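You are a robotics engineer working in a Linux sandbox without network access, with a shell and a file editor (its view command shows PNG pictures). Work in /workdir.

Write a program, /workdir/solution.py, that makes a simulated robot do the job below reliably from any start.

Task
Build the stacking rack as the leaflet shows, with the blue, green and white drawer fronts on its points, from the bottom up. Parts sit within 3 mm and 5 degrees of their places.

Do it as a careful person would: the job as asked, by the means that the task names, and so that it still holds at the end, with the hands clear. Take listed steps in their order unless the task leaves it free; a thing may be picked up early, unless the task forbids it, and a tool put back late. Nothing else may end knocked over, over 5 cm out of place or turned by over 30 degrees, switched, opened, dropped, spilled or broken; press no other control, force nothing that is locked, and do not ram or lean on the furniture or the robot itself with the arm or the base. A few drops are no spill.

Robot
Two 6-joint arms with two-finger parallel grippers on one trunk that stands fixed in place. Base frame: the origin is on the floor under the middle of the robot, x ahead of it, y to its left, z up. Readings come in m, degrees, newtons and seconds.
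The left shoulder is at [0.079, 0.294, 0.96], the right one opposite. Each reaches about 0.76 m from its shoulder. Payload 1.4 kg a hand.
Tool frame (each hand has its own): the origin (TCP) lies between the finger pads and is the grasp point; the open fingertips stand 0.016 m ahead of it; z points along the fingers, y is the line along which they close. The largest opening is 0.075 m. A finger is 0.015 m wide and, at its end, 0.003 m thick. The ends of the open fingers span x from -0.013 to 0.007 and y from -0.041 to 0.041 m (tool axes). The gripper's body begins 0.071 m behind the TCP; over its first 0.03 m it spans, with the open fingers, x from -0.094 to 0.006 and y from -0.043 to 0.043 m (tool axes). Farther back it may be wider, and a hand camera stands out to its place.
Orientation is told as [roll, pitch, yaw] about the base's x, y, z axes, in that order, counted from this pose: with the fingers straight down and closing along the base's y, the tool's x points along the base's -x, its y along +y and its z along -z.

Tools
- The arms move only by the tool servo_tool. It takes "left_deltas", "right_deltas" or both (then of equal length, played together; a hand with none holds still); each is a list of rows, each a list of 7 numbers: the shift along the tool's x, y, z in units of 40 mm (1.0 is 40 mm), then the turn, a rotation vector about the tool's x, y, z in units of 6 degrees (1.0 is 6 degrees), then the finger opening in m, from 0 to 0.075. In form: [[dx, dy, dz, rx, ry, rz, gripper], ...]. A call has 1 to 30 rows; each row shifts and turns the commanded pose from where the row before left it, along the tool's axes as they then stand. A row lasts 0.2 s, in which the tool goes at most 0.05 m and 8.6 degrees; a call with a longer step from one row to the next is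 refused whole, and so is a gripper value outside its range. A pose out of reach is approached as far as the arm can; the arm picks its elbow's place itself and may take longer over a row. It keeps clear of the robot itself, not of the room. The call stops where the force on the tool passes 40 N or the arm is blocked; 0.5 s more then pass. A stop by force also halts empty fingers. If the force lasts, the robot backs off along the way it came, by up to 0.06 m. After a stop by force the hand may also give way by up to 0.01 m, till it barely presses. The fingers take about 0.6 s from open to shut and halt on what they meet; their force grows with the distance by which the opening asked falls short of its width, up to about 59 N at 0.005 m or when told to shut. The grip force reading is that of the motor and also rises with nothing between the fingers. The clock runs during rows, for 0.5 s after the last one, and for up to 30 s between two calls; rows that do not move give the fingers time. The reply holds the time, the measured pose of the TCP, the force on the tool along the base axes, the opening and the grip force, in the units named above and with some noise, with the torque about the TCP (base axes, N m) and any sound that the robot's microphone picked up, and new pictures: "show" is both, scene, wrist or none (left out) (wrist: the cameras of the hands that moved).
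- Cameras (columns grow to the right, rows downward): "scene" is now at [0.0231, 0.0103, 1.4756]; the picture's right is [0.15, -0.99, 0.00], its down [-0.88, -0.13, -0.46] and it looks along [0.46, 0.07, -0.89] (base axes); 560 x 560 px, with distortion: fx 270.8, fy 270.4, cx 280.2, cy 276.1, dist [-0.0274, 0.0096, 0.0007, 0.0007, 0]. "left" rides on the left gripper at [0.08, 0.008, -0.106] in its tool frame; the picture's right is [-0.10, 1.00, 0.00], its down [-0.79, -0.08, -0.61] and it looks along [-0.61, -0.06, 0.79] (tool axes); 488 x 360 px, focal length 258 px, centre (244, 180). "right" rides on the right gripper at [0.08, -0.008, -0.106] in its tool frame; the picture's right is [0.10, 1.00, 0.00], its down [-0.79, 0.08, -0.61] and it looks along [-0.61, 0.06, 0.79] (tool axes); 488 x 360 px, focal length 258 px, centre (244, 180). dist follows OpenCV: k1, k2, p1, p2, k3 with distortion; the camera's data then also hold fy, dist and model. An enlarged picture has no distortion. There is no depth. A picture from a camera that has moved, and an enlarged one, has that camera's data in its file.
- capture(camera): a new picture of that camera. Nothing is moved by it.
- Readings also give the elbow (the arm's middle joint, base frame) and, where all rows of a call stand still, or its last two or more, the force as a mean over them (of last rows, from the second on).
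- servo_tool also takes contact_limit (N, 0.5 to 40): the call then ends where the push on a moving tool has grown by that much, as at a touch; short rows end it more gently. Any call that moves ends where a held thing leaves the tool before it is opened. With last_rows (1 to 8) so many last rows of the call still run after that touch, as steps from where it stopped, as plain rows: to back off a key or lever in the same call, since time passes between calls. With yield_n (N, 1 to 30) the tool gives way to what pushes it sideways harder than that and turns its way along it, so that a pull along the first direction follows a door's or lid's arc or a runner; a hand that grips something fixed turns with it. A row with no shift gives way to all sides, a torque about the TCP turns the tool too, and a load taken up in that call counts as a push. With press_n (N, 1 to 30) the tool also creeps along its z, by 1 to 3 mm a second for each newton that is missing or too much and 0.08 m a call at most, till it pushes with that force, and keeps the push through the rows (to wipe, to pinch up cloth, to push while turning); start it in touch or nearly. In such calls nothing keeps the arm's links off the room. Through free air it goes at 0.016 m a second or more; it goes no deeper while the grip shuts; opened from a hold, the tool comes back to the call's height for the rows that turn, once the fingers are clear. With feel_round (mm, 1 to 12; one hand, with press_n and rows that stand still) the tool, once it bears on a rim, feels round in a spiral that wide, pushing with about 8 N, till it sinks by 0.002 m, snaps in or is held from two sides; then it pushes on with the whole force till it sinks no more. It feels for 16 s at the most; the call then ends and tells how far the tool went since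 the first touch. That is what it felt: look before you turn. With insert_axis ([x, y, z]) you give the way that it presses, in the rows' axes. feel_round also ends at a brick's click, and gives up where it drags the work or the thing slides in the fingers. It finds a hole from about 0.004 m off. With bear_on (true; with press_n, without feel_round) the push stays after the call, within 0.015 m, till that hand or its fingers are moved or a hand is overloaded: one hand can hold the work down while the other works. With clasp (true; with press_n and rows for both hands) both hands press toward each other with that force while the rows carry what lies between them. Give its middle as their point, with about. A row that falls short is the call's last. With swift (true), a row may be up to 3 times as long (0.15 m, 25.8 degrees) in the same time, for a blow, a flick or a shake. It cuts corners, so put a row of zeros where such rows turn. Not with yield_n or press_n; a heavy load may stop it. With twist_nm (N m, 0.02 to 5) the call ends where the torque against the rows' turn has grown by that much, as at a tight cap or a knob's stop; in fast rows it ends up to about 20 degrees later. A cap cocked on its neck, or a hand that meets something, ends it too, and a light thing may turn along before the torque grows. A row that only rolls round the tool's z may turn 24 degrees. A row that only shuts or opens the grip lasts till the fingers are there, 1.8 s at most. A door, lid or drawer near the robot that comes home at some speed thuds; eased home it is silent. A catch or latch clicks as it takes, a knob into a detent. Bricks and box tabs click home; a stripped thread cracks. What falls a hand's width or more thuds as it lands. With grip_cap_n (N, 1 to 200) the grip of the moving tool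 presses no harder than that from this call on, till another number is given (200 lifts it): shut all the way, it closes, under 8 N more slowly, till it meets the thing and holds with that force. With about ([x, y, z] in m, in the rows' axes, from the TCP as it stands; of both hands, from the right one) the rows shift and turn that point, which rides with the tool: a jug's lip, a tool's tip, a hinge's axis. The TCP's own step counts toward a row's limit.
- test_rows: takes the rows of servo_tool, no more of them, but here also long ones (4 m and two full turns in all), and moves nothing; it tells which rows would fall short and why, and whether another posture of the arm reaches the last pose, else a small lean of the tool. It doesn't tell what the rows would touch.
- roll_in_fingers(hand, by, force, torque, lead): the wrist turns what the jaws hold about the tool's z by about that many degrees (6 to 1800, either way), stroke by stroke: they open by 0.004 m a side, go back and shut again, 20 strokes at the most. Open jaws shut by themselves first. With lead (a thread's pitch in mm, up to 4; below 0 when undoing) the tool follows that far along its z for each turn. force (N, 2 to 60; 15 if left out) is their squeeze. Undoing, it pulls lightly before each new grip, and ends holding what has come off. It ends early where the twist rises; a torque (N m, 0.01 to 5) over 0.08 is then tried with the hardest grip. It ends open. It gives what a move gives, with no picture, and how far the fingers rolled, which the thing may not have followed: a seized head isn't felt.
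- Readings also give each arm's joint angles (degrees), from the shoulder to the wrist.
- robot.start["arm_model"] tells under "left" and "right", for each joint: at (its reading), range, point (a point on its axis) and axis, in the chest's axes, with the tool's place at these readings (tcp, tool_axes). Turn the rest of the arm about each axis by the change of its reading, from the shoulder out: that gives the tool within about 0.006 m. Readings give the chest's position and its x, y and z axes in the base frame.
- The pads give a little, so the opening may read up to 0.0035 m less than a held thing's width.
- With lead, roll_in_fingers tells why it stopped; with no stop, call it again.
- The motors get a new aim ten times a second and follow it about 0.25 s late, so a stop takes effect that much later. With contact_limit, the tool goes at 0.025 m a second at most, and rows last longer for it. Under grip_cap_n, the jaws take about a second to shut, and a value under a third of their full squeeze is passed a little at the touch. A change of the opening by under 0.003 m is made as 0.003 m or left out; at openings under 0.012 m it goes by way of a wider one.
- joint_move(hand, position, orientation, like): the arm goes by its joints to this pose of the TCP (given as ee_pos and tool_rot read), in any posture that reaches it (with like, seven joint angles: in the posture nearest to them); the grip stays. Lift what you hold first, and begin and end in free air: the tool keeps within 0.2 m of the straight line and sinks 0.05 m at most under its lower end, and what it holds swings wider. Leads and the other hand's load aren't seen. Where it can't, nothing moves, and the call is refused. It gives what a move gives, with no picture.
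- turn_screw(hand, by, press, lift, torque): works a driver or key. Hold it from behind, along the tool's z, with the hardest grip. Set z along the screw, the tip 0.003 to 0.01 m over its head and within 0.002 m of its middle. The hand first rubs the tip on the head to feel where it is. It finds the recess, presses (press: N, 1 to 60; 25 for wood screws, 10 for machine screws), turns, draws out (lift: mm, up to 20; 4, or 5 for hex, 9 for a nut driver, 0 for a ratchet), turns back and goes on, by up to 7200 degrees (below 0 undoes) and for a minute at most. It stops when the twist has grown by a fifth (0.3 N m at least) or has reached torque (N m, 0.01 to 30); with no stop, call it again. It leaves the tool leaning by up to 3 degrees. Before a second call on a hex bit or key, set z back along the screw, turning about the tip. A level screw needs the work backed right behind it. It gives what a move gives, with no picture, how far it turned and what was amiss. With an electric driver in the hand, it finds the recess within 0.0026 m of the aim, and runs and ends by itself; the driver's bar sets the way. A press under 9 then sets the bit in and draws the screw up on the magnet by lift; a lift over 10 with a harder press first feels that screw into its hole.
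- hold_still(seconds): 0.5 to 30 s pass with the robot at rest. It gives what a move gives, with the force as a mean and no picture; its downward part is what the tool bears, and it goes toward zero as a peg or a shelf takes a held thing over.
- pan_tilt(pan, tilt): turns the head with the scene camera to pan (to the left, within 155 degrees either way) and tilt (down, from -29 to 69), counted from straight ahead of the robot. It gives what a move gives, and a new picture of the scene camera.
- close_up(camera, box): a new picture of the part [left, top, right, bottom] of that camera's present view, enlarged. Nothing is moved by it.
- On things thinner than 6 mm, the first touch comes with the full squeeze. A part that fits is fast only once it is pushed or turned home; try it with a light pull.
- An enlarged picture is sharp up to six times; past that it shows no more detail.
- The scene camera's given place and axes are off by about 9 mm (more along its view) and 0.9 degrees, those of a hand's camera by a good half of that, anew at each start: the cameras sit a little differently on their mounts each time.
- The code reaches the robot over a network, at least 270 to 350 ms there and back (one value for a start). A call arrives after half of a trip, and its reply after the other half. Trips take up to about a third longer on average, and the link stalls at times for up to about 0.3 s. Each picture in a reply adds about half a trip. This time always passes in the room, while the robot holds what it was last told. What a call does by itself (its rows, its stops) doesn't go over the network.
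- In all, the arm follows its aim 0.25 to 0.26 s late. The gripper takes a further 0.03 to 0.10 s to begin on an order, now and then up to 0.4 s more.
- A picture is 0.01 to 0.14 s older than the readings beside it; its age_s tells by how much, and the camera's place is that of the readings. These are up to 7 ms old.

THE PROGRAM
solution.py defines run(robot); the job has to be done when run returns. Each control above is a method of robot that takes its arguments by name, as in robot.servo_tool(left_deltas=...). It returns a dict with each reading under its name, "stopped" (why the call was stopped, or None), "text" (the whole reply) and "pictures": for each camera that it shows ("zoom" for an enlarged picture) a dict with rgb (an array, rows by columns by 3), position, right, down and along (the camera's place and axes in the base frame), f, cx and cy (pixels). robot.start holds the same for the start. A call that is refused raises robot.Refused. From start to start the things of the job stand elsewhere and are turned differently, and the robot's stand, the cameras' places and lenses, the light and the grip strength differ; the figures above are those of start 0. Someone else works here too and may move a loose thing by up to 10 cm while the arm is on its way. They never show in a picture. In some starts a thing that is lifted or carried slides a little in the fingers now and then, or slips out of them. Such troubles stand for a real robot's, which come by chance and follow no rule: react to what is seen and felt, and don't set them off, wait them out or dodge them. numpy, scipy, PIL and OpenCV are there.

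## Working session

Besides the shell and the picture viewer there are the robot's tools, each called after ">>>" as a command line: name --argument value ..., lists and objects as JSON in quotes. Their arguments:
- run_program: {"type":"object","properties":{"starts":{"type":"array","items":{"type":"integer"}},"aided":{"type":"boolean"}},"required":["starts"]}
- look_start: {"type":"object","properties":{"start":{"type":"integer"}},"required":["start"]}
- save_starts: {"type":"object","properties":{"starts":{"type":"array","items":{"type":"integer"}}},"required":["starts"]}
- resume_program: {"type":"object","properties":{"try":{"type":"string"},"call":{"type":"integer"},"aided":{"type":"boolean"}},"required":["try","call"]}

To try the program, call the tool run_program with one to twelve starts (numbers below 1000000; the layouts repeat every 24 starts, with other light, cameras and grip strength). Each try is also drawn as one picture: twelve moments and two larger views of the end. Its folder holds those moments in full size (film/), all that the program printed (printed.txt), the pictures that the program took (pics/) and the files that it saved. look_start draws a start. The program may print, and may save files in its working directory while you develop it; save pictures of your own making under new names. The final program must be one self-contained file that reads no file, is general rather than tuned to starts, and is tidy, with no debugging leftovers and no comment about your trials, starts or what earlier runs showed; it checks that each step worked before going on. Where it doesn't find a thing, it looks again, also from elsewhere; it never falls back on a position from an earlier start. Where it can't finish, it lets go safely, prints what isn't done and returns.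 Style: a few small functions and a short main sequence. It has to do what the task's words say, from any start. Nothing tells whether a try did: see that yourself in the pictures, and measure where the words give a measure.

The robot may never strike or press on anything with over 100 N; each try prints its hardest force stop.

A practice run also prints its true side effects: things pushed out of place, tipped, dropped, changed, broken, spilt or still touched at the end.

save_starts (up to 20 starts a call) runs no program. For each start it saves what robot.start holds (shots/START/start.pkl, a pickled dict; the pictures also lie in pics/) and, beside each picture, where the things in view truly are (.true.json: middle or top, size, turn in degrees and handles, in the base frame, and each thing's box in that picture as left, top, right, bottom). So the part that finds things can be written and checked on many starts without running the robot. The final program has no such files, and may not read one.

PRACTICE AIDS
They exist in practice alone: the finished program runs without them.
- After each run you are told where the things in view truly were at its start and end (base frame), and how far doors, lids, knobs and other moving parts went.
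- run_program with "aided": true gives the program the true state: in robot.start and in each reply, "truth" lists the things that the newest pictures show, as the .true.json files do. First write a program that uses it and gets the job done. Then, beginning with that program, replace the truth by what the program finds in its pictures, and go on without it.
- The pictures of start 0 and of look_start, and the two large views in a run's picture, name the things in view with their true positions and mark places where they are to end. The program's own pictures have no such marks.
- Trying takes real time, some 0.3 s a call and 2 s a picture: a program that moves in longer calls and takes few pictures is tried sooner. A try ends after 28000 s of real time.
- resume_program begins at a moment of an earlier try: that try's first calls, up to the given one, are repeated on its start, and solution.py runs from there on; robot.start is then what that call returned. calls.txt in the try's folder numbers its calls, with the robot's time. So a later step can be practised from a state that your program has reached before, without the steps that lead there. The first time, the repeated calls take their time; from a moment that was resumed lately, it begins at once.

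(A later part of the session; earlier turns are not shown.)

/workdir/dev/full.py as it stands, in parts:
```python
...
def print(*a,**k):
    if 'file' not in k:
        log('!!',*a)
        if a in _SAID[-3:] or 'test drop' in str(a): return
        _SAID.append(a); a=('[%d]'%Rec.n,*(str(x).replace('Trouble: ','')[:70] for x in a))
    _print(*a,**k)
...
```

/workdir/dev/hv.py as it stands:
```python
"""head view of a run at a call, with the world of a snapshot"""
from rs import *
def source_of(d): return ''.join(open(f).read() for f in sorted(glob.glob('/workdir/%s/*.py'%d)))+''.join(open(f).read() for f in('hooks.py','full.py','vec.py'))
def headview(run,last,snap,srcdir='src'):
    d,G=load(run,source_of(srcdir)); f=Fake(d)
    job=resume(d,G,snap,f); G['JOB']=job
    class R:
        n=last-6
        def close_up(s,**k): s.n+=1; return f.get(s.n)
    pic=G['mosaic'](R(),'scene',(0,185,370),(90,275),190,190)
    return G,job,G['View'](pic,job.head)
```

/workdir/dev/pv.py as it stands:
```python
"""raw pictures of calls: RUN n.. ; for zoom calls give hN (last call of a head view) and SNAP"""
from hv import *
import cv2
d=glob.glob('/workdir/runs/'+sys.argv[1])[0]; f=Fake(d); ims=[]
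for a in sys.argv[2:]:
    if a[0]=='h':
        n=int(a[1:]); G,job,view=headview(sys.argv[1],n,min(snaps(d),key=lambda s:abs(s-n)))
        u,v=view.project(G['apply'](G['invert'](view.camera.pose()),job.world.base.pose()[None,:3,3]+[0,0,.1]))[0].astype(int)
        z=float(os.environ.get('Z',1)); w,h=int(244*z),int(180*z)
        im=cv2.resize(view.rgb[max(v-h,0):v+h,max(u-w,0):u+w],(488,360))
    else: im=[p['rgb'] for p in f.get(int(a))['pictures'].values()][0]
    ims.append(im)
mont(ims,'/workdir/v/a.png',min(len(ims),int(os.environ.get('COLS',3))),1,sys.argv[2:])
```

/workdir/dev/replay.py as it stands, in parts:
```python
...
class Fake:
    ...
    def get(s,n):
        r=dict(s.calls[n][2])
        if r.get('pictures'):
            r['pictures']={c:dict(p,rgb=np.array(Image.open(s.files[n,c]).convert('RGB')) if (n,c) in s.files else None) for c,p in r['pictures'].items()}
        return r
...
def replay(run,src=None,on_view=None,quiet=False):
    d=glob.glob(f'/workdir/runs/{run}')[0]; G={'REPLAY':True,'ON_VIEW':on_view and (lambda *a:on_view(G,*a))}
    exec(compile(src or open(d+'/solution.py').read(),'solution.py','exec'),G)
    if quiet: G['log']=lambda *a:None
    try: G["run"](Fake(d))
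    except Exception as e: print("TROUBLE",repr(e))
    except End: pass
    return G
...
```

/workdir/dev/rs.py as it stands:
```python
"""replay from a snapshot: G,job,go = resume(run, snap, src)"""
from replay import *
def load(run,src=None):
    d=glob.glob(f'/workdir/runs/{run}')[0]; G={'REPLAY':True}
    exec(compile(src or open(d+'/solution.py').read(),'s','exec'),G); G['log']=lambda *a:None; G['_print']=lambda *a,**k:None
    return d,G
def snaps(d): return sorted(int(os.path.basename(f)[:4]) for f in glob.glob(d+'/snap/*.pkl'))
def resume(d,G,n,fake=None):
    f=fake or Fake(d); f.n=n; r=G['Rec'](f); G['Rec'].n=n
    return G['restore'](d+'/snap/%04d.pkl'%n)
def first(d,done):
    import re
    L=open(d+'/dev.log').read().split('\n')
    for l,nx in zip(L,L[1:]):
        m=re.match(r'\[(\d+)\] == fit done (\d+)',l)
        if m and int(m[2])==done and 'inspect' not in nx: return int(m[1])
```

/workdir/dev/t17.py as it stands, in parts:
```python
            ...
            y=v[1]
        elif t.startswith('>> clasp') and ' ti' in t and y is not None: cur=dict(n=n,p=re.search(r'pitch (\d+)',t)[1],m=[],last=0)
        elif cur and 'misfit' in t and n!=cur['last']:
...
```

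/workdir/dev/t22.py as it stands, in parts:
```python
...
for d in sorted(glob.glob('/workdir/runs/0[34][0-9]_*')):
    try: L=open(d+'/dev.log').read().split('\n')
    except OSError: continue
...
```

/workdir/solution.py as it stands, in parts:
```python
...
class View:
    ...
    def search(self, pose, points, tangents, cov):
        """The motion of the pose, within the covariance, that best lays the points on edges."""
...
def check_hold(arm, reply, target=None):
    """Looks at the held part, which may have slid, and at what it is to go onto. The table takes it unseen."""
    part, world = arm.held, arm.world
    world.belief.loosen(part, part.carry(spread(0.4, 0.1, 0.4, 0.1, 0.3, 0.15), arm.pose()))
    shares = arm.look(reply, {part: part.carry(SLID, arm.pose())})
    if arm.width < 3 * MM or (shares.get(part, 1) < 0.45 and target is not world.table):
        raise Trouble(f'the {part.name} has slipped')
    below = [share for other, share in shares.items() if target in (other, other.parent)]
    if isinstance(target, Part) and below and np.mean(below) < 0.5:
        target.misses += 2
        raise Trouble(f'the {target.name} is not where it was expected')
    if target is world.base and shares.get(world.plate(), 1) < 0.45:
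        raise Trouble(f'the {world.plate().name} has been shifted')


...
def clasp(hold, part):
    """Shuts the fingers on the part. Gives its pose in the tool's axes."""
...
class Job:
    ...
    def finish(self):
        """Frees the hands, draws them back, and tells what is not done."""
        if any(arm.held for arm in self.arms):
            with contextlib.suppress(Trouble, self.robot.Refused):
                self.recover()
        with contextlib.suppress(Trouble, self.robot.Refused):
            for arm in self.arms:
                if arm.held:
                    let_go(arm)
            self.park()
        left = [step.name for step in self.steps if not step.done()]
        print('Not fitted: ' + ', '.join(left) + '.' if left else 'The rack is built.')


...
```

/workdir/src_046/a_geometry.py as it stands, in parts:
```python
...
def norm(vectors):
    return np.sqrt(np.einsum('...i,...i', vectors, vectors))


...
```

```bash
cd /workdir/src; sed -n '/^class Scene/,$p' h_plan.py
```

```text
class Scene:
    """What has to be kept clear of: fixed things, and parts that can be put aside at a cost."""

    def __init__(self, world, fixed, movable=()):
        self.world, self.placed, self.fixed = world, fixed, Solids(fixed)
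        self.movable = {part: Solids([part.placed()]) for part in movable}

    def gaps(self, balls):
        return {part: solids.distance(balls[..., :3], 0.07) - balls[..., 3] for part, solids in self.movable.items()}

    def blockers(self, balls):
        return [part for part, gaps in self.gaps(balls).items() if gaps.min() <= 0]

    def arm_cost(self, balls):
        """A cost for each set of balls that grows as things come near; infinite if a fixed thing is in the way."""
        def nearness(gaps):
            cost = 12 * (balls[..., 3] * np.clip(1 - gaps / (16 * MM), 0, 1) ** 3).sum(-1)
            return np.where(gaps.min(-1) > 0, np.minimum(cost, ASIDE - 1), np.inf)

        return (nearness(self.world.clearance(balls, self.fixed))
                + sum(np.minimum(nearness(gaps), ASIDE) for gaps in self.gaps(balls).values()))

    def ground_cost(self, balls):
        """The same for a part that slides over the table."""
        edge = np.minimum(self.world.inland[cells(balls)], self.world.leeway[cells(balls)])
        free = (np.minimum(edge, self.fixed.distance(balls[..., :3], 0.07)) > balls[..., 3]).all(-1)
        return np.where(free, 0, np.inf) + sum(ASIDE * (gaps.min(-1) <= 0) for gaps in self.gaps(balls).values())


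def ground(shape, poses, margin):
    """Balls that cover the ground under a run of poses."""
    balls = place_balls(poses, shape.ground + [0, 0, 0, margin])
    return balls.reshape(balls.shape[:-3] + (-1, 4))


def posture_cost(arm, tools, rise):
    """Joint angles for the tool poses, and a cost that grows near the limits, there or the rise higher."""
    q = arm.joints(tools)
    room = np.minimum(arm.room(q), arm.room(arm.joints(shift(z=rise) @ tools)) + 2 * DEG)
    return q, np.where(room > 4 * DEG, 2 * np.exp(-np.abs(room) / (6 * DEG)), np.inf)


def grip_costs(arms, grips, pose, scene=None, taking=False, useful=None, rise=0.02, gape=GAPE):
    """How awkward each arm, turn of the part and grip is at the pose; infinite where it can't be."""
    poses = pose[..., None, :, :] @ grips.turns
    costs = np.full(pose.shape[:-2] + (len(arms), len(grips.turns), len(grips.poses)), np.inf)
    for i, arm in enumerate(arms):
        chosen = np.flatnonzero(np.isfinite(grips.costs if useful is None else useful[i]))
        tools = poses[..., None, :, :] @ (grips.entries if taking else grips.poses)[chosen]
        q, cost = posture_cost(arm, tools, rise)
        openings = (grips.spans if taking else grips.widths)[chosen] + gape
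        for opening in np.unique(openings) if scene else ():
            these = np.isfinite(cost) & (openings == opening)
            if these.any():
                cost[these] += scene.arm_cost(arm.space(q[these], opening))
        costs[..., i, :, :][..., chosen] = cost + taking * grips.costs[chosen]
    askew = grips.spans > grips.widths
    if scene and taking and askew.any():
        swung = poses[:, None, None] @ grips.swings[askew, 1:]
        costs[..., askew] += scene.ground_cost(ground(grips.shape, swung, 5 * MM))
    return costs


def cheapest(costs):
    return np.unravel_index(np.argmin(costs), costs.shape)


# ---------------------------------------------------------------- the leaflet

class Descent:
    """How a part is lowered onto a seat (mm).

    It is lined up above the seat to within a tolerance, let go at the drop's height after a push beyond it,
    and has arrived if it is lower than a limit and nearer than the slack. Threading has two heights: the aim
    at which the part bears lightly on its pins, and the one under which they have entered. With a lean
    (degrees) the part is held tilted away from the rack's middle, which keeps the fingers off the front.
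    """

    def __init__(self, above, tolerance, push, limit, slack=9.0, drop=0, sight=30, gape=GAPE,
                 pinned=False, threading=(), tries=6, lean=0):
        self.above, self.tolerance, self.push, self.limit = above * MM, tolerance * MM, push * MM, limit * MM
        self.slack, self.drop, self.gape, self.pinned = slack * MM, drop * MM, gape, pinned
        self.rise, self.sight = self.above - self.drop + 8 * MM, self.above + sight * MM
        self.threading, self.tries, self.lean = [height * MM for height in threading], tries, lean * DEG


DESCENTS = {'rail': Descent(34, 1.4, 2.5, 22, pinned=True, threading=(19, 24.5)),
            'tie': Descent(22, 1.2, 2, 11.7, 6, drop=13, sight=10, gape=-5 * MM, pinned=True, threading=(10.5, 11.7),
                           lean=7),
            'post': Descent(22, 1.4, 2.5, 10, pinned=True),
            'front': Descent(7, 1.3, 2, 4, 2), 'covered': Descent(7, 1.3, 2, 4, 2, sight=8),
            'table': Descent(18, 4, 4, 8, 14, tries=2), 'hook': Descent(12, 2, 2.5, 4.5)}


class Step:
    """One part's seat in the base's axes, the pose in which it is brought there, and the part that is in it."""

    def __init__(self, name, x, y, z, heading=0):
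        self.name, self.kind = name, name.split()[-1]
        self.seat, self.descent = shift(x * MM, y * MM, z * MM) @ turn(2, heading * DEG), DESCENTS[self.kind]
        self.aim = self.seat @ turn(0, -np.sign(y) * self.descent.lean)
        self.part, self.tries, self.presses = None, 0, 0

    def done(self):
        return bool(self.part and self.part.step is self)

    def offset(self):
        """How far its part is off the seat; a front's turn counts, too."""
        pose = invert(self.seat) @ self.part.local
        return max(norm(pose[:3, 3]), 0.035 * abs(pose[1, 0]) * (self.kind == 'front'))


def leaflet():
    """The steps in the leaflet's order, in groups whose own order is free.

    A front is also in the two groups after it, since the work on those may shift it.
    """
    groups, below = [], []
    for name, z in zip(FRONTS, (20, 94, 168)):
        front = Step(name, 0, 0, z + 22)
        groups += [[*below, *(Step('rail', x, 0, z, 90) for x in (-85, 85))], [front],
                   [front, *(Step('post', x, y, z + 12) for x, y in PINS)]]
        below = [front]
    groups[-1][1:] = [Step('tie', 0, y, 180) for y in (-64, 64)]
    return groups


# ---------------------------------------------------------------- plans

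class Hold:
    """One arm and one grip: the cheapest in a table of costs by arm, turn of the part and grip."""

    def __init__(self, arms, grips, costs):
        self.side, twist, self.row = cheapest(costs)
        self.arm, self.grips, self.cost = arms[self.side], grips, costs.min()
        self.turn, self.width, self.span = grips.turns[twist], grips.widths[self.row], grips.spans[self.row]
        self.pose, self.entry = self.turn @ grips.poses[self.row], self.turn @ grips.entries[self.row]

    def only(self, costs):
        """The table with nothing left in it but this arm and grip."""
        kept = np.full_like(costs, np.inf)
        kept[self.side, :, self.row] = costs[self.side, :, self.row]
        return kept

    def space(self, poses, gape=GAPE):
        """What the arm takes up when it holds the part at the poses."""
        return self.arm.space(self.arm.joints(poses @ self.pose), self.width + gape).reshape(-1, 4)

    def entry_space(self, pose):
        """What the arm and the swinging part take up as the part is gripped."""
        swing = ground(self.grips.shape, pose @ self.turn @ self.grips.swings[self.row, 1:], 5 * MM)
        return np.r_[self.arm.space(self.arm.joints(pose @ self.entry), self.span + GAPE),
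                     swing if self.span > self.width else NO_BALLS]


# A way to rake a rail. With a use, the tie first has to be laid so that it can be taken for that.
Pull = collections.namedtuple('Pull', 'cost rail point heading way tie hold space use', defaults=[None] * 8)


def free_spots(world, shape, rest, solids, avoid, random):
    """Poses on the table that are clear of the solids and of the balls to avoid, and the gap around each."""
    x, y, heading = random.uniform((0.2, -0.7, 0), (0.7, 0.95, 2 * np.pi), (int(3000 * len(shape.ground) ** 0.7), 3)).T
    spots = world.table.pose() @ shift(x, y) @ turn(2, heading) @ rest
    balls = place_balls(spots, shape.ground)
    edge = np.minimum(world.inland[cells(balls)], world.leeway[cells(balls)]) - 10 * MM
    gaps = (np.minimum(edge, solids.distance(balls[..., :3], 0.07)) - balls[..., 3]).min(1)
    top, avoid = world.table.pose()[2, 3] + shape.edges[:, 2].max(), np.r_[avoid, world.shunned]
    for ball in avoid[avoid[:, 2] - avoid[:, 3] < top + 10 * MM]:
        near = np.flatnonzero((gaps > 0) & (norm(spots[:, :2, 3] - ball[:2]) < 0.2))
        across = np.maximum(norm(balls[near, :, :2] - ball[:2]) - balls[near, :, 3], 0).min(1)
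        gaps[near] = np.minimum(gaps[near], np.hypot(across, max(ball[2] - top, 0)) - ball[3] + 4 * MM)
    kept = np.flatnonzero(gaps > 12 * MM)[:500]
    return spots[kept], gaps[kept]


def trail(pose, point, ways, slowness):
    """Poses through which a part swings into line as it is pulled along each way by one of its points."""
    ways = ways[..., None, :] * np.linspace(0, 1, 9)[:, None]
    first = bearing(-pose[:3, :2] @ point) - bearing(-ways[..., -1:, :])
    lag = np.tan(first / 2)
    angles = 2 * (np.arctan(lag * np.exp(-norm(ways) / slowness)) - np.arctan(lag))
    return shift(ways[..., 0], ways[..., 1]) @ pose @ shift(*point) @ turn(2, angles) @ shift(*-point)


def hook_pose(rail, point, heading):
    """A tie's pose, sloping down along the heading, with its far hole on the rail's point."""
    return upright(rail @ shift(*point, 16 * MM)) @ turn(2, heading) @ turn(1, 10 * DEG) @ shift(-85 * MM)
```

```bash
cd /workdir/dev; ./sm.sh '047*396' | tail -c 1500; ./sm.sh '047*397' | tail -c 2200;  ./sm.sh '047*398' | tail -c 1800; ./sm.sh '047*389' | tail -c 1300
```

```text
]L:po12 >..... [188]L:po13 >..... [204]L:po15 >..... [221]L:po19 >.... S {bl1 [0.5 1.1] true [0.5 0.8]} [245]L:ra6 >........ [262]L:ra10s > [272]!! DROP ra10 [0.4  0.26 0.89] from rack 0.11 S <ra10 0.78/16 lean [0.37 0.24 0.79] tilt 59>.. [282]L:wh3 >.... [297]L:ra10 [300]!! rail is not where it was expected. S.. [308]R:ra10 [311]!! rail is not where it was expected. S.. [320]L:ra10 <ra10 0.93/9 lean [0.39 0.26 0.79] tilt 108> [322]!! rail lies otherwise than it seemed. S <ra10 0.96/16 lean [0.46 0.21 0.85] tilt 94>.. [330]L:ra10 <ra10 0.85/16 lean [0.46 0.23 0.85] tilt 149> [332]!! rail lies otherwise than it seemed. S.. [340]R:ra10 <ra10 0.71/3 lean [0.45 0.24 0.86] tilt 150> [343]!!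 rail lies otherwise than it seemed. S <ra10 0.89/14 flat [0.45 0.22 0.84] tilt 90>.. [352]L:ra10 <ra10 0.83/7 lean [0.45 0.22 0.84] tilt 16> [354]!! rail lies otherwise than it seemed. S <ra10 0.89/15 flat [0.45 0.21 0.86] tilt 90>.. [362]L:ra10 [367]!! rail is not where it was expected. S <ra10 0.90/15 flat [0.45 0.22 0.86] tilt 90>.. [375]L:ra10 <ra10 0.89/9 lean [0.45 0.22 0.86] tilt 159> [377]!! rail lies otherwise than it seemed. S.. [385]R:ra10 [388]!! rail is not where it was expected. S <ra10 0.97/16 lean [0.45 0.2 0.85] tilt 91>.. [397]L:ra10 <ra10 0.76/5 lean [0.47 0.22 0.86] tilt 81> [399]!! rail lies otherwise than it seemed. [399]!! Giving up: work makes no headway. [400]!! Not fitted: rail, green front, post, post, post, post, rail, rail, white front, tie, ti END calls 400 cpu 81
8 0.84/51 table [0.57 0.37 0.74] tilt 0> [783]L:ra8 >......... [802]L:ra6s >......... S {gr2 [-0.9 0.1] true [-1.3 -0.2]} [826]L:wh3 > [834]!! DROP wh3 [0.42 0.38 0.97] from rack 0.12 S <wh3 0.99/34 lean [0.4 0.45 0.75] tilt 6> [844]L:wh3 [850]STOP/SOUND stopped in ro..held thing left the tool; the commanded pose  [851]!! left arm fell short: stopped in row 8 (left hand): held thing left tool; commanded pose S <wh3 0.99/55 lean [0.39 0.45 0.75] tilt 6> [860]L:wh3 >..... S {wh3 [0.8 -0. ] } [883]L:ti4 > [892]!! DROP ti4 [0.48 0.18 0.95] from rack 0.09 S <ti4 0.89/60 table [0.49 0.12 0.74] tilt 0> [902]L:ti4 [909]STOP/SOUND stopped in ro..held thing left the tool; the commanded pose  [910]!! left arm fell short: stopped in row 7 (left hand): held thing left tool; commanded pose S <ti4 0.90/62 table [0.49 0.12 0.74] tilt 0> [920]L:ti5 > [929]!! DROP ti5 [0.53 0.47 0.95] from rack 0.24 S <ti5 0.91/70 table [0.51 0.54 0.74] tilt 0> [939]L:ti5 >........ [954]L:ti4 > [963]!! DROP ti4 [0.36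 0.32 1.01] from rack 0.09 S <ti4 0.87/12 lean [0.36 0.16 0.96] tilt 78>.. [973]R:ti4 [977]!! tie is not where it was expected. S <ti4 0.89/12 lean [0.36 0.16 0.97] tilt 99>.. [986]R:ti4 [989]!! tie is not where it was expected. S.. [998]L:ti4 <ti4 0.88/8 lean [0.36 0.16 0.96] tilt 101> [1000]!! tie lies otherwise than it seemed. S <ti4 0.89/13 lean [0.36 0.16 0.96] tilt 78>.. [1008]R:ti4 [1013]!! tie is not where it was expected. S <ti4 0.84/10 lean [0.36 0.16 0.96] tilt 78>.. [1022]R:ti4 [1026]!! tie is not where it was expected. S <ti4 0.88/9 lean [0.35 0.16 0.96] tilt 87>.. [1035]R:ti4 [1039]!! tie is not where it was expected. S [1048]== seek done 18 <ti4 0.68/2 lean [0.36 0.13 0.94] tilt 27>.. [1097]R:ti4 [1102]!! tie is not where it was expected. S [1111]== seek done 18 <ti4 0.68/1 lean [0.36 0.17 0.96] tilt 41>.. [1136]R:ti4 [1139]!! tie is not where it was expected. S [1148]== seek done 18 <ti4 0.99/13 table [0.35 0.35 0.75] tilt 90> [1178]L:ti4 [1180]!! tie is not where it was expected. S [1188]== seek done 18 [1297]MISSING ti4 [1297]== seek done 18 [1407]!! a tie was not to be seen. [1407]!! Giving up: work makes no headway. [1408]!! Not fitted: tie. END calls 1408 cpu 280
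>......... S [199]L:bl1 >... S {bl1 [-0.2 -0.7] true [0. 0.]} [220]L:po12 > [230]!! DROP po12 [0.5  0.05 0.86] from rack 0.19 S <ra9 0.87/57 table [0.51 0.01 0.74] tilt 0> <po12 0.76/19 table [ 0.47 -0.04 0.75] tilt 90> [241]L:po12 >.... [257]L:po17 >.... [273]R:po14 > [281]!! DROP po14 [ 0.45 -0.    0.88] from rack 0.23 S <po14 0.75/18 table [ 0.47 -0.07 0.74] tilt 0> [292]R:po14 >... [308]R:po16 >....... S {bl1 [-0.3 -0.6] true [0. -0.]} [337]L:ra9 >......... [355]R:ra8 >.................. S {bl1 [0. -0.5] true [0. -0.]} [391]L:gr2 >..... S {gr2 [-0.1 -0.9] true [0. -0.]} [416]L:po18 >.... [433]L:po19 > [443]!! DROP po19 [0.55 0.24 0.98] from rack 0.13 S [453]== seek done 11 <po19 0.91/19 lean [0.59 0.27 0.75] tilt 91>...... [459]L:po19s > [469]STOP/SOUND stopped in ro..held thing left the tool; the commanded pose  [470]!! left arm fell short: stopped in row 5 (left hand): held thing left tool; commanded pose S [479]== seek done 11 <po19 0.70/8 table [0.33 0.83 0.75] tilt 90> [540]!! a post is out of reach. S <po19 0.74/6 lean [0.55 0.25 0.91] tilt 91>...... [548]L:po19 [555]!! fingers missed post. S...... [564]L:po19 [567]!! post is not where it was expected. S...... [576]L:po19 [580]!! post is not where it was expected. S <po19 0.79/9 lean [0.55 0.25 0.91] tilt 94>...... [589]L:po19 [593]!! post is not where it was expected. S <po19 0.69/3 lean [0.56 0.15 0.91] tilt 82>...... [602]L:po19 [604]!! post is not where it was expected. S...... [612]L:po19 [614]!! post is not where it was expected. S...... [622]L:po19 [624]!! post is not where it was expected. S <po19 0.65/4 table [0.64 0.29 0.75] tilt 90> [632]!! a post is out of reach. [632]!! Giving up: work makes no headway. [632]!! Not fitted: post, post, post, rail, rail, white front, tie, tie. END calls 632 cpu 216
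. >... S [721]L:ra8s >........ S {gr2 [0.5 -0.9] true [1.1 -1.5]} [744]!! a tie is out of reach. S [750]!! a tie is out of reach. S [756]!! a tie is out of reach. S [762]!! a tie is out of reach. S [768]!! a tie is out of reach. S [774]!! a tie is out of reach. S [780]!! a tie is out of reach. S [786]!! a tie is out of reach. S [792]!! a tie is out of reach. S [798]!! a tie is out of reach. S [804]!! a tie is out of reach. S [810]L:wh3 >.... S {wh3 [-0.1 0.4] } [832]!! a tie is out of reach. S [838]!! a tie is out of reach. S [844]!! a tie is out of reach. S [850]!! a tie is out of reach. S [856]!! a tie is out of reach. S [862]!! a tie is out of reach. S [868]!! a tie is out of reach. S [874]!! a tie is out of reach. S [880]!! a tie is out of reach. S [886]!! a tie is out of reach. S [892]!! a tie is out of reach. S [898]L:ti5 >........ [916]!! a tie is out of reach. S [924]!! a tie is out of reach. S [930]!! a tie is out of reach. S [936]!! a tie is out of reach. S [942]!! a tie is out of reach. S [948]!! a tie is out of reach. S [954]!! a tie is out of reach. S [960]!! a tie is out of reach. S [966]!! a tie is out of reach. S [972]!! a tie is out of reach. S [978]!! a tie is out of reach. [978]!! Giving up: work makes no headway. [978]!! Not fitted: tie. END calls 978 cpu 187
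```

```bash
cd /workdir/dev; cat > t23.py <<'E'
"""truth of things of a kind, on change: RUN from to kind"""
from rs import *
f=Fake(glob.glob('/workdir/runs/'+sys.argv[1])[0]); seen=[]
a,b=map(int,sys.argv[2:4])
for n,c in enumerate(f.calls[:b]):
    for o in c[2].get('truth') or []:
        p=np.array(o['centre'])
        if sys.argv[4] in o['name'] and not any(np.linalg.norm(p-q)<.004 for q in seen[-40:]):
            seen.append(p)
            if n>=a: print(n,o['name'][:12],p,o['yaw'],o['tilt'])
E
python3 t23.py 047_start396 270 400 rail; echo; python3 t23.py 047_start397 960 1400 tie; echo; python3 t23.py 047_start398 440 640 post; python3 pv.py 047_start396 h281 300 h329; cp ../v/a.png ../v/b.png; python3 pv.py 047_start397 h972 977 1000;  cp ../v/a.png ../v/c.png; python3 pv.py 047_start398 h458 468 h478; python3 -c "
from PIL import Image
ims=[Image.open('/workdir/v/%s.png'%k) for k in 'bca']; o=Image.new('RGB',(ims[0].width,360*3))
for i,m in enumerate(ims): o.paste(m,(0,360*i))
o.save('/workdir/v/a.png')"
```

```text
271 pointed rail [0.393 0.262 0.907] 35.0 0
272 pointed rail [-0.286  0.603  0.024] 24.0 128
273 pointed rail [-0.311  0.588  0.013] 31.0 90


441 rack post [ 0.567 -0.178  0.812] -66.0 1
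443 rack post [0.604 0.323 0.751] -10.0 90
466 rack post [0.599 0.319 0.751] -148.0 90
467 rack post [0.597 0.319 0.783] -147.0 90
469 rack post [0.573 0.251 0.751] 52.0 90Traceback (most recent call last):
  File "/workdir/dev/pv.py", line 7, in <module>
    n=int(a[1:]); G,job,view=headview(sys.argv[1],n,min(snaps(d),key=lambda s:abs(s-n)))
                             ~~~~~~~~^^^^^^^^^^^^^^^^^^^^^^^^^^^^^^^^^^^^^^^^^^^^^^^^^^^
  File "/workdir/dev/hv.py", line 10, in headview
    pic=G['mosaic'](R(),'scene',(0,185,370),(90,275),190,190)
  File "s", line 914, in mosaic
KeyError: 'zoom'
Traceback (most recent call last):
  File "/workdir/dev/pv.py", line 7, in <module>
    n=int(a[1:]); G,job,view=headview(sys.argv[1],n,min(snaps(d),key=lambda s:abs(s-n)))
                             ~~~~~~~~^^^^^^^^^^^^^^^^^^^^^^^^^^^^^^^^^^^^^^^^^^^^^^^^^^^
  File "/workdir/dev/hv.py", line 10, in headview
    pic=G['mosaic'](R(),'scene',(0,185,370),(90,275),190,190)
  File "s", line 914, in mosaic
KeyError: 'zoom'
Traceback (most recent call last):
  File "/workdir/dev/pv.py", line 7, in <module>
    n=int(a[1:]); G,job,view=headview(sys.argv[1],n,min(snaps(d),key=lambda s:abs(s-n)))
                             ~~~~~~~~^^^^^^^^^^^^^^^^^^^^^^^^^^^^^^^^^^^^^^^^^^^^^^^^^^^
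  File "/workdir/dev/hv.py", line 10, in headview
    pic=G['mosaic'](R(),'scene',(0,185,370),(90,275),190,190)
  File "s", line 914, in mosaic
KeyError: 'zoom'
```

```bash
cd /workdir/dev; python3 pv.py 047_start397 h973 977 1000;  cp ../v/a.png ../v/c.png; python3 pv.py 047_start398 h459 468 h479; python3 -c "
from PIL import Image
ims=[Image.open('/workdir/v/%s.png'%k) for k in 'ca']; o=Image.new('RGB',(ims[0].width,360*2))
for i,m in enumerate(ims): o.paste(m,(0,360*i))
o.save('/workdir/v/a.png')"
```

```text
Traceback (most recent call last):
  File "/workdir/dev/pv.py", line 7, in <module>
    n=int(a[1:]); G,job,view=headview(sys.argv[1],n,min(snaps(d),key=lambda s:abs(s-n)))
                             ~~~~~~~~^^^^^^^^^^^^^^^^^^^^^^^^^^^^^^^^^^^^^^^^^^^^^^^^^^^
  File "/workdir/dev/hv.py", line 10, in headview
    pic=G['mosaic'](R(),'scene',(0,185,370),(90,275),190,190)
  File "s", line 914, in mosaic
KeyError: 'zoom'
```

View /workdir/v/a.png

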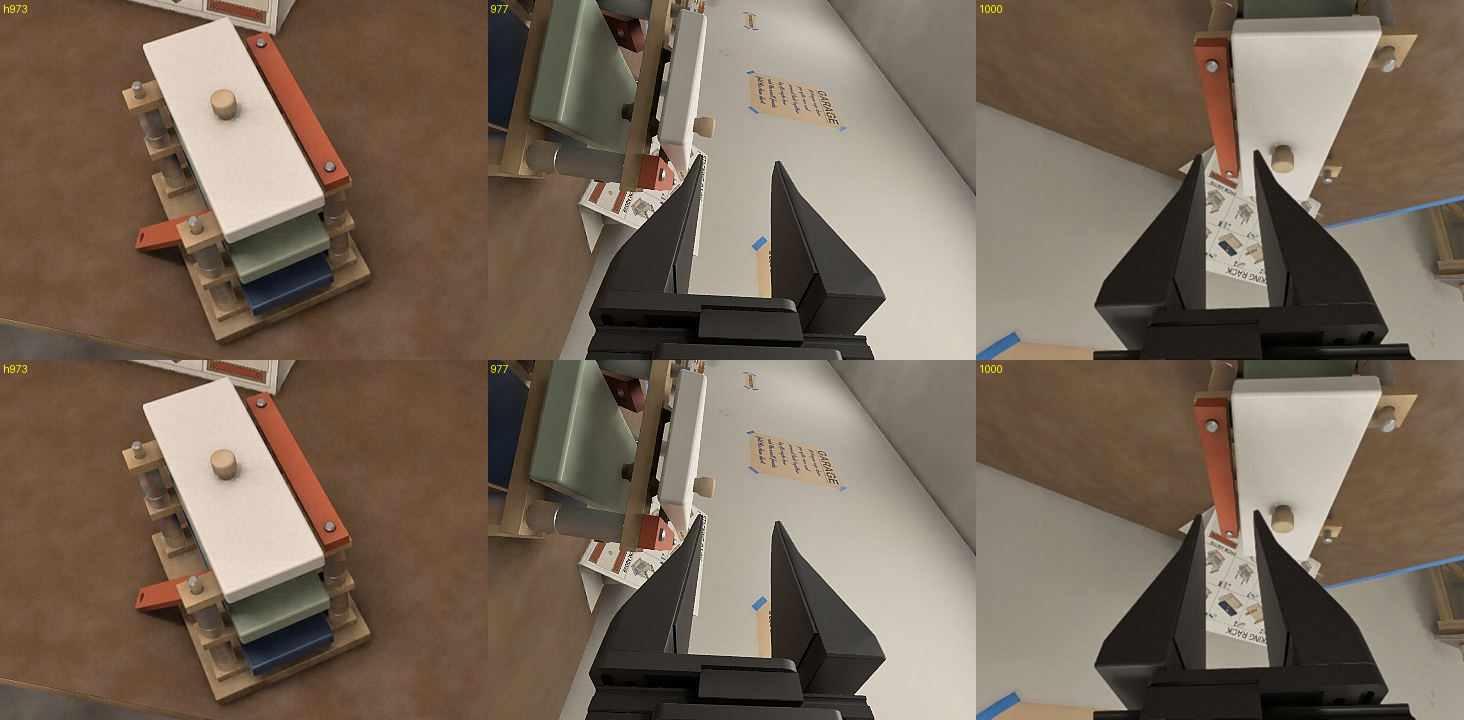

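```bash
cd /workdir/dev; cat > t24.py <<'E'
import re,glob,numpy as np,sys
runs=0; rows=[]
for d in sorted(glob.glob('/workdir/runs/0[2-4][0-9]_*')):
    try: T=open(d+'/dev.log').read()
    except OSError: continue
    if 'DROP' in T or 'RESUME' in open(d+'/solution.py').read() or 'END' not in T: continue
    L=T.split('\n'); runs+=1; clasp=put=None
    for i,l in enumerate(L):
        if '>> clasp' in l: clasp=l; put=None
        if '>> put' in l: put=l
        if '!!' in l and ('left the tool' in l or 'has slipped' in l):
            ad=next((x for x in L[i:i+40] if 'ADOPT' in x),'')
            at=re.search(r'at (\[.*?\])',clasp)[1]
            rows.append((d[-12:],clasp.split()[4],at,put and re.search(r'(\[[^\]]*\]) t=',put)[1],re.sub(' +',' ',ad[ad.find('ADOPT')+6:]),'built' if 'rack is built' in T else 'NOT'))
print(runs,len(rows))
for r in rows: print(*r)
E
python3 t24.py | sed 's/  */ /g' | cut -c1-150
```

```text
0 0
```

```bash
cd /workdir/dev; sed -i "s/if 'DROP' in T or 'RESUME' in open(d+'\/solution.py').read() or 'END' not in T: continue/if 'DROP' in T or 'END' not in T or 'done 0' not in T: continue/; s/'built' if 'rack is built' in T else 'NOT'/'NOT' if 'Not fitted' in T else ''/" t24.py; python3 t24.py | sed 's/  */ /g; s/_start/_/' | cut -c1-130
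```

```text
124 58
021_144 po16 [ 0.51 -0.2 0.74] [0.51 0.38 0.84] NOT
021_144 ti4 [0.51 0.53 0.74] None NOT
021_144 ti4 [0.46 0.52 0.74] None NOT
021_149 ti4 [0.38 0.17 0.74] None 
021_149 ti4 [0.53 0.15 0.74] [0.48 0.05 0.74] 
021_150 ti5 [0.53 0.44 0.74] None NOT
021_150 ti5 [0.53 0.4 0.74] [0.54 0.44 0.74] NOT
021_150 ti5 [0.54 0.43 0.74] None NOT
021_152 ra7 [ 0.61 -0.12 0.74] [0.38 0.19 0.83] 
021_153 ti5 [ 0.4 -0.09 0.74] None 
021_154 ti5 [ 0.44 -0.06 0.74] [0.64 0.01 0.77] NOT
021_155 ra7 [0.72 0.05 0.74] None NOT
027_168 ti4 [0.44 0.24 0.74] None 
027_169 ti4 [0.35 0.15 0.74] None 
027_173 ti5 [0.3 0.38 0.74] None NOT
027_173 ti5 [0.3 0.38 0.74] [0.54 0.1 0.74] NOT
027_173 ti5 [0.3 0.38 0.74] [0.49 0.06 0.74] NOT
027_173 ti5 [0.3 0.38 0.74] [0.54 0.17 0.74] NOT
027_173 ti5 [0.3 0.38 0.74] [0.52 0.13 0.74] NOT
027_173 ti5 [0.3 0.38 0.74] [0.51 0.1 0.74] NOT
027_173 ti5 [0.3 0.38 0.74] [0.55 0.11 0.74] NOT
027_173 ti5 [0.3 0.38 0.74] [0.53 0.12 0.74] NOT
027_173 ti5 [0.3 0.38 0.74] [0.53 0.08 0.74] NOT
027_173 ti5 [0.3 0.38 0.74] [0.51 0.08 0.74] NOT
027_173 ti5 [0.3 0.38 0.74] [0.53 0.15 0.74] NOT
030_248 gr2 [0.59 0.49 0.74] None gr2 0.97/59 table [0.59 0.49 0.74] tilt 0 
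030_248 ra7 [ 0.41 -0.42 0.74] None ra7 0.92/71 table [ 0.41 -0.42 0.74] tilt 0 
032_250 ti4 [0.35 0.15 0.74] [ 0.68 -0.11 0.77] ti4 0.87/57 table [0.34 0.14 0.74] tilt 0 NOT
038_265 gr2 [0.56 0.54 0.74] None gr2 0.98/70 table [0.56 0.54 0.74] tilt 0 
038_266 po13 [ 0.3 -0.12 0.74] [0.58 0.37 0.77] po13 0.83/18 table [ 0.32 -0.02 0.75] tilt 90 
038_266 ra8 [0.6 0. 0.74] [ 0.43 -0.02 0.74] ra8 0.92/47 lean [ 0.43 -0.02 0.76] tilt 165 
038_267 po17 [ 0.36 -0.16 0.74] [0.47 0.24 0.77] po17 0.76/16 table [ 0.35 -0.19 0.75] tilt 90 
038_269 ti4 [0.37 0.31 0.74] [0.38 0.17 0.74] ti4 0.84/51 table [0.32 0.29 0.74] tilt 0 
038_269 bl1 [0.5 0.66 0.74] None bl1 0.97/53 table [0.5 0.66 0.74] tilt 0 
038_269 bl1 [0.49 0.73 0.74] [0.49 0.39 0.78] bl1 0.99/53 table [0.48 0.73 0.74] tilt 0 
038_270 gr2 [0.61 0.5 0.74] None gr2 0.98/61 table [0.61 0.49 0.74] tilt 0 
038_274 ti4 [0.42 0.68 0.74] [0.41 0.12 0.92] ti4 0.89/67 table [0.4 0.67 0.74] tilt 0 
038_275 po12 [ 0.26 -0.12 0.74] [0.47 0.09 0.77] po12 0.70/14 table [ 0.35 -0.26 0.74] tilt 0 
/039_14 ra6 [ 0.57 -0.07 0.74] [ 0.51 -0.01 0.74] ra6 0.97/56 lean [ 0.5 -0.01 0.76] tilt 176 
/040_36 ra8 [ 0.56 -0.31 0.73] [ 0.48 -0.04 0.73] ra8 0.98/44 lean [ 0.53 -0.19 0.76] tilt 177 
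/040_39 bl1 [0.45 0.59 0.74] [0.49 0.31 0.78] bl1 0.98/70 table [0.45 0.58 0.74] tilt 0 
041_313 wh3 [0.27 0.5 0.74] [0.41 0.19 0.93] wh3 0.97/69 table [0.32 0.43 0.74] tilt 0 
041_324 bl1 [0.49 0.61 0.74] None bl1 0.99/72 table [0.49 0.61 0.74] tilt 0 
041_326 po15 [ 0.56 -0.18 0.74] [0.48 0.32 0.84] po15 0.81/21 table [ 0.58 -0.18 0.75] tilt 90 
041_328 ti5 [0.31 0.32 0.74] [ 0.51 -0.02 0.74] ti5 0.98/51 lean [0.33 0.36 0.74] tilt 3 
041_328 ra10 [0.67 0.31 0.74] [0.36 0.36 0.91] ra10 0.94/29 lean [0.66 0.29 0.75] tilt 90 
042_318 ra7 [0.67 0.2 0.74] None ra7 0.98/44 lean [0.68 0.2 0.76] tilt 177 
042_324 gr2 [0.63 0.61 0.74] None gr2 0.98/71 table [0.62 0.61 0.74] tilt 0 
042_349 ti4 [0.38 0.21 0.73] [0.37 0.01 0.73] ti4 0.80/48 table [0.36 0.24 0.74] tilt 0 
042_351 po14 [ 0.39 -0.1 0.74] [0.52 0.21 0.78] po14 0.74/15 table [ 0.4 -0.12 0.75] tilt 90 
043_362 po12 [ 0.3 -0.13 0.74] [0.59 0.35 0.77] po12 0.76/20 table [ 0.38 -0.07 0.74] tilt 0 
043_362 po12 [ 0.38 -0.07 0.74] [0.49 0.43 0.77] po12 0.81/21 table [ 0.41 -0.1 0.75] tilt 90 
044_376 ti5 [ 0.51 -0.02 0.74] [0.41 0.19 0.92] ti5 0.92/11 lean [0.42 0.16 0.92] tilt 37 NOT
044_384 ti5 [0.37 0.26 0.74] None ti5 0.85/59 table [0.37 0.26 0.74] tilt 0 
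044_385 ti4 [0.35 0.15 0.74] [0.39 0.7 0.74] ti4 0.85/54 table [0.34 0.18 0.74] tilt 0 
044_386 po14 [ 0.46 -0.13 0.74] [0.3 0.26 0.77] po14 0.83/27 table [ 0.46 -0.13 0.74] tilt 0 
044_386 ti4 [0.39 0.77 0.74] None ti4 0.94/61 lean [0.38 0.76 0.74] tilt 2 
044_386 ti5 [0.46 0.74 0.74] [0.36 0.2 0.92] ti5 0.97/41 table [0.41 0.77 0.74] tilt 0 
```

```bash
cd /workdir/dev; ./sm.sh '040*294' | tail -c 1900 | head -c 1100; echo; python3 t23.py 040_start294 330 410 post | head -40
```

```text
=== 040_start294
[30]L:ti4 >.. [46]DRAG [-0.02 -0.05 -0.  ] 27  [46]L:ba0 S [79]L:ra10 >........... [100]L:ra11 >............ S [127]L:bl1 >........ S {bl1 [0.1 0.1] true [-0. 0.]} [153]L:po14 >..... [173]R:po12 >....... [194]L:po17 >.... [213]L:po13 >...... S {bl1 [0.2 0.2] true [-0. 0.]} [240]R:ra6 >........ [257]L:ra8 >.......... S {bl1 [0.2 0.6] true [-0. 0.]} [284]L:gr2 >.... S {gr2 [-0.5 0.4] true [-0.1 0.1]} [308]L:po16 >..... [327]R:po15 >.... [342]R:po19 >.. [362]L:po19 >...... [382]R:po18 >.... S <po15 0.83/27 table [ 0.67 -0.03 0.75] tilt 90> {gr2 [-0.4 0.5] true [-0.1 0. ]} [407]R:po15s >.. S <po15 0.80/16 table [ 0.65 -0.11 0.75] tilt 90> [434]R:po15 >.. S <po15 0.81/25 table [ 0.48 -0.08 0.74] tilt 0> [456]L:po15 >..... S {gr2 [-0.6 0.3] true [-0.2 0.1]} [482]L:ra7s >.. [499]L:ra7 >......... [518]R:ra9 >.. [536]L:ra9 [540]!! rail is not where it was expected. S <ra9 0.95/49 lean [ 0.52 -0.12 0.76] tilt 168>.. [549]R:ra9 >.. S <ra9 0.90/66 table [ 0.58 -0.22 0.74] tilt 0> [574]R:ra9 >.. [591]L:ra9 >........ S {gr2 [-0.6 0.6] true [-0.2 0. ]} [614]L:wh3 >.... S {wh3 [-0.3
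333 rack post [ 0.481 -0.254  0.819] -103.0 1
335 rack post [0.511 0.068 0.938] -7.0 3
337 rack post [0.511 0.071 0.909] -7.0 2
338 rack post [0.511 0.071 0.913] -7.0 2
339 rack post [0.512 0.071 0.891] -7.0 2
352 rack post [ 0.738 -0.222  0.817] -80.0 1
354 rack post [ 0.482 -0.028  0.835] -36.0 1
356 rack post [ 0.48  -0.026  0.803] -35.0 1
357 rack post [ 0.485 -0.023  0.785] -36.0 1
358 rack post [ 0.717 -0.099  0.785] -56.0 0
370 rack post [ 0.483 -0.022  0.817] -36.0 1
372 rack post [0.539 0.28  0.942] 27.0 0
374 rack post [0.538 0.28  0.909] 28.0 1
375 rack post [0.539 0.283 0.913] 28.0 0
376 rack post [0.538 0.279 0.915] 28.0 0
378 rack post [0.538 0.28  0.891] 28.0 1
390 rack post [ 0.716 -0.098  0.816] -56.0 1
392 rack post [0.425 0.215 0.939] 5.0 1
394 rack post [0.43  0.215 0.915] 5.0 1
395 rack post [0.623 0.133 0.817] -30.0 0
395 rack post [0.426 0.217 0.912] 5.0 1
396 rack post [0.427 0.218 0.891] 5.0 1
397 rack post [ 0.604 -0.032  0.751] -131.0 90
398 rack post [ 0.629 -0.004  0.751] 49.0 90
```

```bash
cd /workdir/dev; python3 - <<'E'
from rs import *
f=Fake('/workdir/runs/040_start294')
for n in range(392,400):
    c=f.calls[n]; r=c[2]
    print(n,r.get('right_ee_pos'),r.get('right_tool_rot'),r.get('right_grip_width'),r.get('right_force'),r.get('right_elbow'),[ (o['centre'],o['tilt']) for o in r.get('truth') or [] if 'post' in o['name'] and o['centre'][2]>.85 or o['tilt']>30])
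f=Fake('/workdir/runs/047_start401')
r=f.calls[680][2]; print(r['left_elbow'])
E
grep -E "^\[38[0-9]\]|^\[39[0-9]\]" ../runs/040_start294/dev.log | grep -E "clasp|put" | cut -c1-200; ls ../runs/040_start294/film | head -20
```

```text
392 [0.4259, 0.2178, 0.947] [2.2, -53.1, 72.2] 0.0209 [1.9, 2.7, -0.2] [0.2043, -0.125, 1.1241] [([0.622, 0.133, 0.891], 0), ([0.425, 0.215, 0.939], 1), ([0.512, 0.07, 0.891], 0), ([0.538, 0.28, 0.891], 0)]
393 [0.4259, 0.2178, 0.947] [2.2, -53.1, 72.2] 0.0209 [0.8, 1.6, 0.8] [0.2043, -0.125, 1.1241] [([0.622, 0.133, 0.891], 0), ([0.425, 0.215, 0.939], 1), ([0.512, 0.07, 0.891], 0), ([0.538, 0.28, 0.891], 0)]
394 [0.4298, 0.2196, 0.923] [2.0, -53.4, 72.3] 0.0209 [0.8, 1.3, 0.5] [0.206, -0.1231, 1.121] [([0.622, 0.133, 0.891], 0), ([0.43, 0.215, 0.915], 1), ([0.512, 0.07, 0.891], 0), ([0.538, 0.28, 0.891], 0)]
395 [0.4259, 0.2211, 0.9207] [1.6, -53.1, 73.0] 0.0209 [2.2, 2.3, 0.5] [0.205, -0.1221, 1.1199] [([0.622, 0.133, 0.891], 0), ([0.426, 0.217, 0.912], 1), ([0.512, 0.07, 0.891], 0), ([0.538, 0.28, 0.891], 0)]
396 [0.4269, 0.2224, 0.899] [1.5, -53.7, 73.0] 0.0209 [0.3, -0.3, 0.6] [0.2059, -0.12, 1.118] [([0.622, 0.133, 0.891], 0), ([0.427, 0.218, 0.891], 1), ([0.512, 0.07, 0.891], 0), ([0.538, 0.281, 0.891], 0)]
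397 [0.4264, 0.2222, 0.8981] [1.6, -53.5, 72.9] 0.0369 [-0.8, -0.7, 1.3] [0.2059, -0.12, 1.118] [([0.622, 0.133, 0.891], 0), ([0.427, 0.217, 0.891], 0), ([0.604, -0.032, 0.751], 90), ([0.538, 0.28, 0.891], 0)]
398 [0.4246, 0.2204, 0.9443] [1.9, -53.1, 72.8] 0.0369 [0.8, -1.1, -0.4] [0.2029, -0.123, 1.1229] [([0.622, 0.133, 0.891], 0), ([0.427, 0.217, 0.891], 0), ([0.629, -0.004, 0.751], 90), ([0.538, 0.28, 0.891], 0)]
399 [0.4246, 0.2204, 0.9444] [1.8, -53.1, 72.8] 0.0369 [-0.5, -0.7, -1.1] [0.2029, -0.123, 1.1229] [([0.622, 0.133, 0.891], 0), ([0.427, 0.217, 0.891], 0), ([0.629, -0.004, 0.751], 90), ([0.538, 0.28, 0.891], 0)]
[0.2749, 0.282, 1.137]
[382] >> clasp right po18 cost 0.8 skew 0 pitch 54 at [ 0.72 -0.1   0.74] grip [ 0.  0. 50.] head 15 t=962
[391] >> put po18 [0.42 0.22 0.84] t=987
00_0s.png
01_57s.png
02_106s.png
03_175s.png
04_278s.png
05_443s.png
06_609s.png
07_840s.png
08_1038s.png
09_1284s.png
10_1499s.png
11_1775s.png
```

```bash
cd /workdir/dev; cat > t25.py <<'E'
import re,glob,collections,numpy as np,sys
D=collections.defaultdict(list)
for d in sorted(glob.glob('/workdir/runs/0[34][0-9]_*')):
    try: L=open(d+'/dev.log').read().split('\n')
    except OSError: continue
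    if int(d.split('/')[-1][:3])<38: continue
    groups=[]
    for i,l in enumerate(L):
        if 'see cam' in l and i and '== survey' in L[i-1] and any('inspect' in x for x in L[max(0,i-12):i]):
            star=set(re.findall(r'\*(\w\w\d+):',l)); sh={k:float(s) for k,s in re.findall(r'(\w\w\d+):([\d.]+)',l)}
            if star and (not groups or not star&groups[-1]): groups.append(star)
            below=groups[-2] if star and len(groups)>1 else groups[-1] if not star and groups else ()
            for k in below: D[k[:2],''.join(sorted({x[:2] for x in star}))].append((sh.get(k,2),d[-12:],l[:6],k))
            for k in sh:
                if k[:2] in('bl','gr','wh') and any('FRONT head '+k in x for x in L[i:i+3]): D['front'].append((sh[k],d[-12:],l[:6],k))
for k,v in D.items():
    s=np.array([x[0] for x in v]); print(k,len(s),'unseen',(s>1).sum(),np.percentile(s,[0,1,5,25,50]).round(2),[x for x in sorted(v) if x[0]<.66][:9])
E
python3 t25.py
```

```text
('ra', '') 724 unseen 0 [0.38 0.77 0.84 0.9  0.92] [(0.38, '047_start390', '[729] ', 'ra8'), (0.41, '047_start390', '[795] ', 'ra8'), (0.43, '047_start390', '[705] ', 'ra8'), (0.57, '042_start318', '[288] ', 'ra9')]
front 855 unseen 0 [0.79 0.87 0.92 0.96 0.97] []
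('ra', 'po') 374 unseen 0 [0.62 0.69 0.78 0.84 0.88] [(0.62, '038_start266', '[427] ', 'ra9'), (0.63, '038_start275', '[180] ', 'ra9')]
('po', 'ra') 716 unseen 0 [0.32 0.56 0.76 0.83 0.86] [(0.32, '047_start401', '[816] ', 'po15'), (0.32, '047_start401', '[822] ', 'po15'), (0.33, '047_start401', '[828] ', 'po15'), (0.33, '047_start401', '[834] ', 'po15'), (0.33, '047_start401', '[840] ', 'po15'), (0.54, '047_start401', '[828] ', 'po17'), (0.54, '047_start401', '[840] ', 'po17'), (0.56, '047_start401', '[816] ', 'po17'), (0.56, '047_start401', '[822] ', 'po17')]
('ra', 'ti') 256 unseen 31 [0.57 0.65 0.71 0.8  0.86] [(0.57, '047_start401', '[1055]', 'ra10'), (0.6, '047_start401', '[1055]', 'ra11'), (0.64, '043_start368', '[671] ', 'ra11'), (0.65, '038_start273', '[538] ', 'ra8'), (0.65, '041_start326', '[607] ', 'ra8')]
('po', '') 12 unseen 0 [0.81 0.81 0.82 0.86 0.88] []
('ti', '') 1 unseen 0 [0.3 0.3 0.3 0.3 0.3] [(0.3, '047_start401', '[1162]', 'ti4')]
```

```bash
cd /workdir/dev; cat > t26.py <<'E'
import re,glob,collections,numpy as np,sys
N=0
for d in sorted(glob.glob('/workdir/runs/0[34][0-9]_*')):
    try: L=open(d+'/dev.log').read().split('\n')
    except OSError: continue
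    if int(d.split('/')[-1][:3])<41: continue
    out=[]
    for i,l in enumerate(L):
        if 'see cam' in l and i and '== survey' in L[i-1]:
            N+=1
            for st,k,s in re.findall(r'(\*?)(\w\w\d+):([\d.]+)',l):
                if .4<float(s)<.55: out.append(l.split()[0]+st+k+':'+s+'A'*any('ADOPT '+k in x for x in L[i:i+4]))
    if out: print(d[-12:],*out[:8])
print(N)
E
python3 t26.py
```

```text
041_start324 [845]*ti5:0.45A [931]po15:0.53
042_start350 [427]ra7:0.52A
043_start369 [403]ra6:0.41A
044_start376 [662]*ti5:0.49A
044_start386 [524]ra7:0.49A
044_start392 [565]po12:0.46
044_start393 [410]ra6:0.43A
047_start390 [668]ra6:0.48 [705]ra8:0.43 [789]ti4:0.50 [795]ti4:0.50 [795]ra8:0.41 [820]ra8:0.45 [820]ti4:0.43 [844]ra8:0.41
047_start394 [248]*ra8:0.45A
047_start397 [400]*ra9:0.44A [1022]*ti4:0.43A [1035]*ti4:0.42A
047_start401 [726]*po15:0.48 [791]ra10:0.41 [791]po17:0.54 [828]po17:0.54 [840]po17:0.54 [863]po15:0.41 [863]po17:0.50 [882]po15:0.42
993
```

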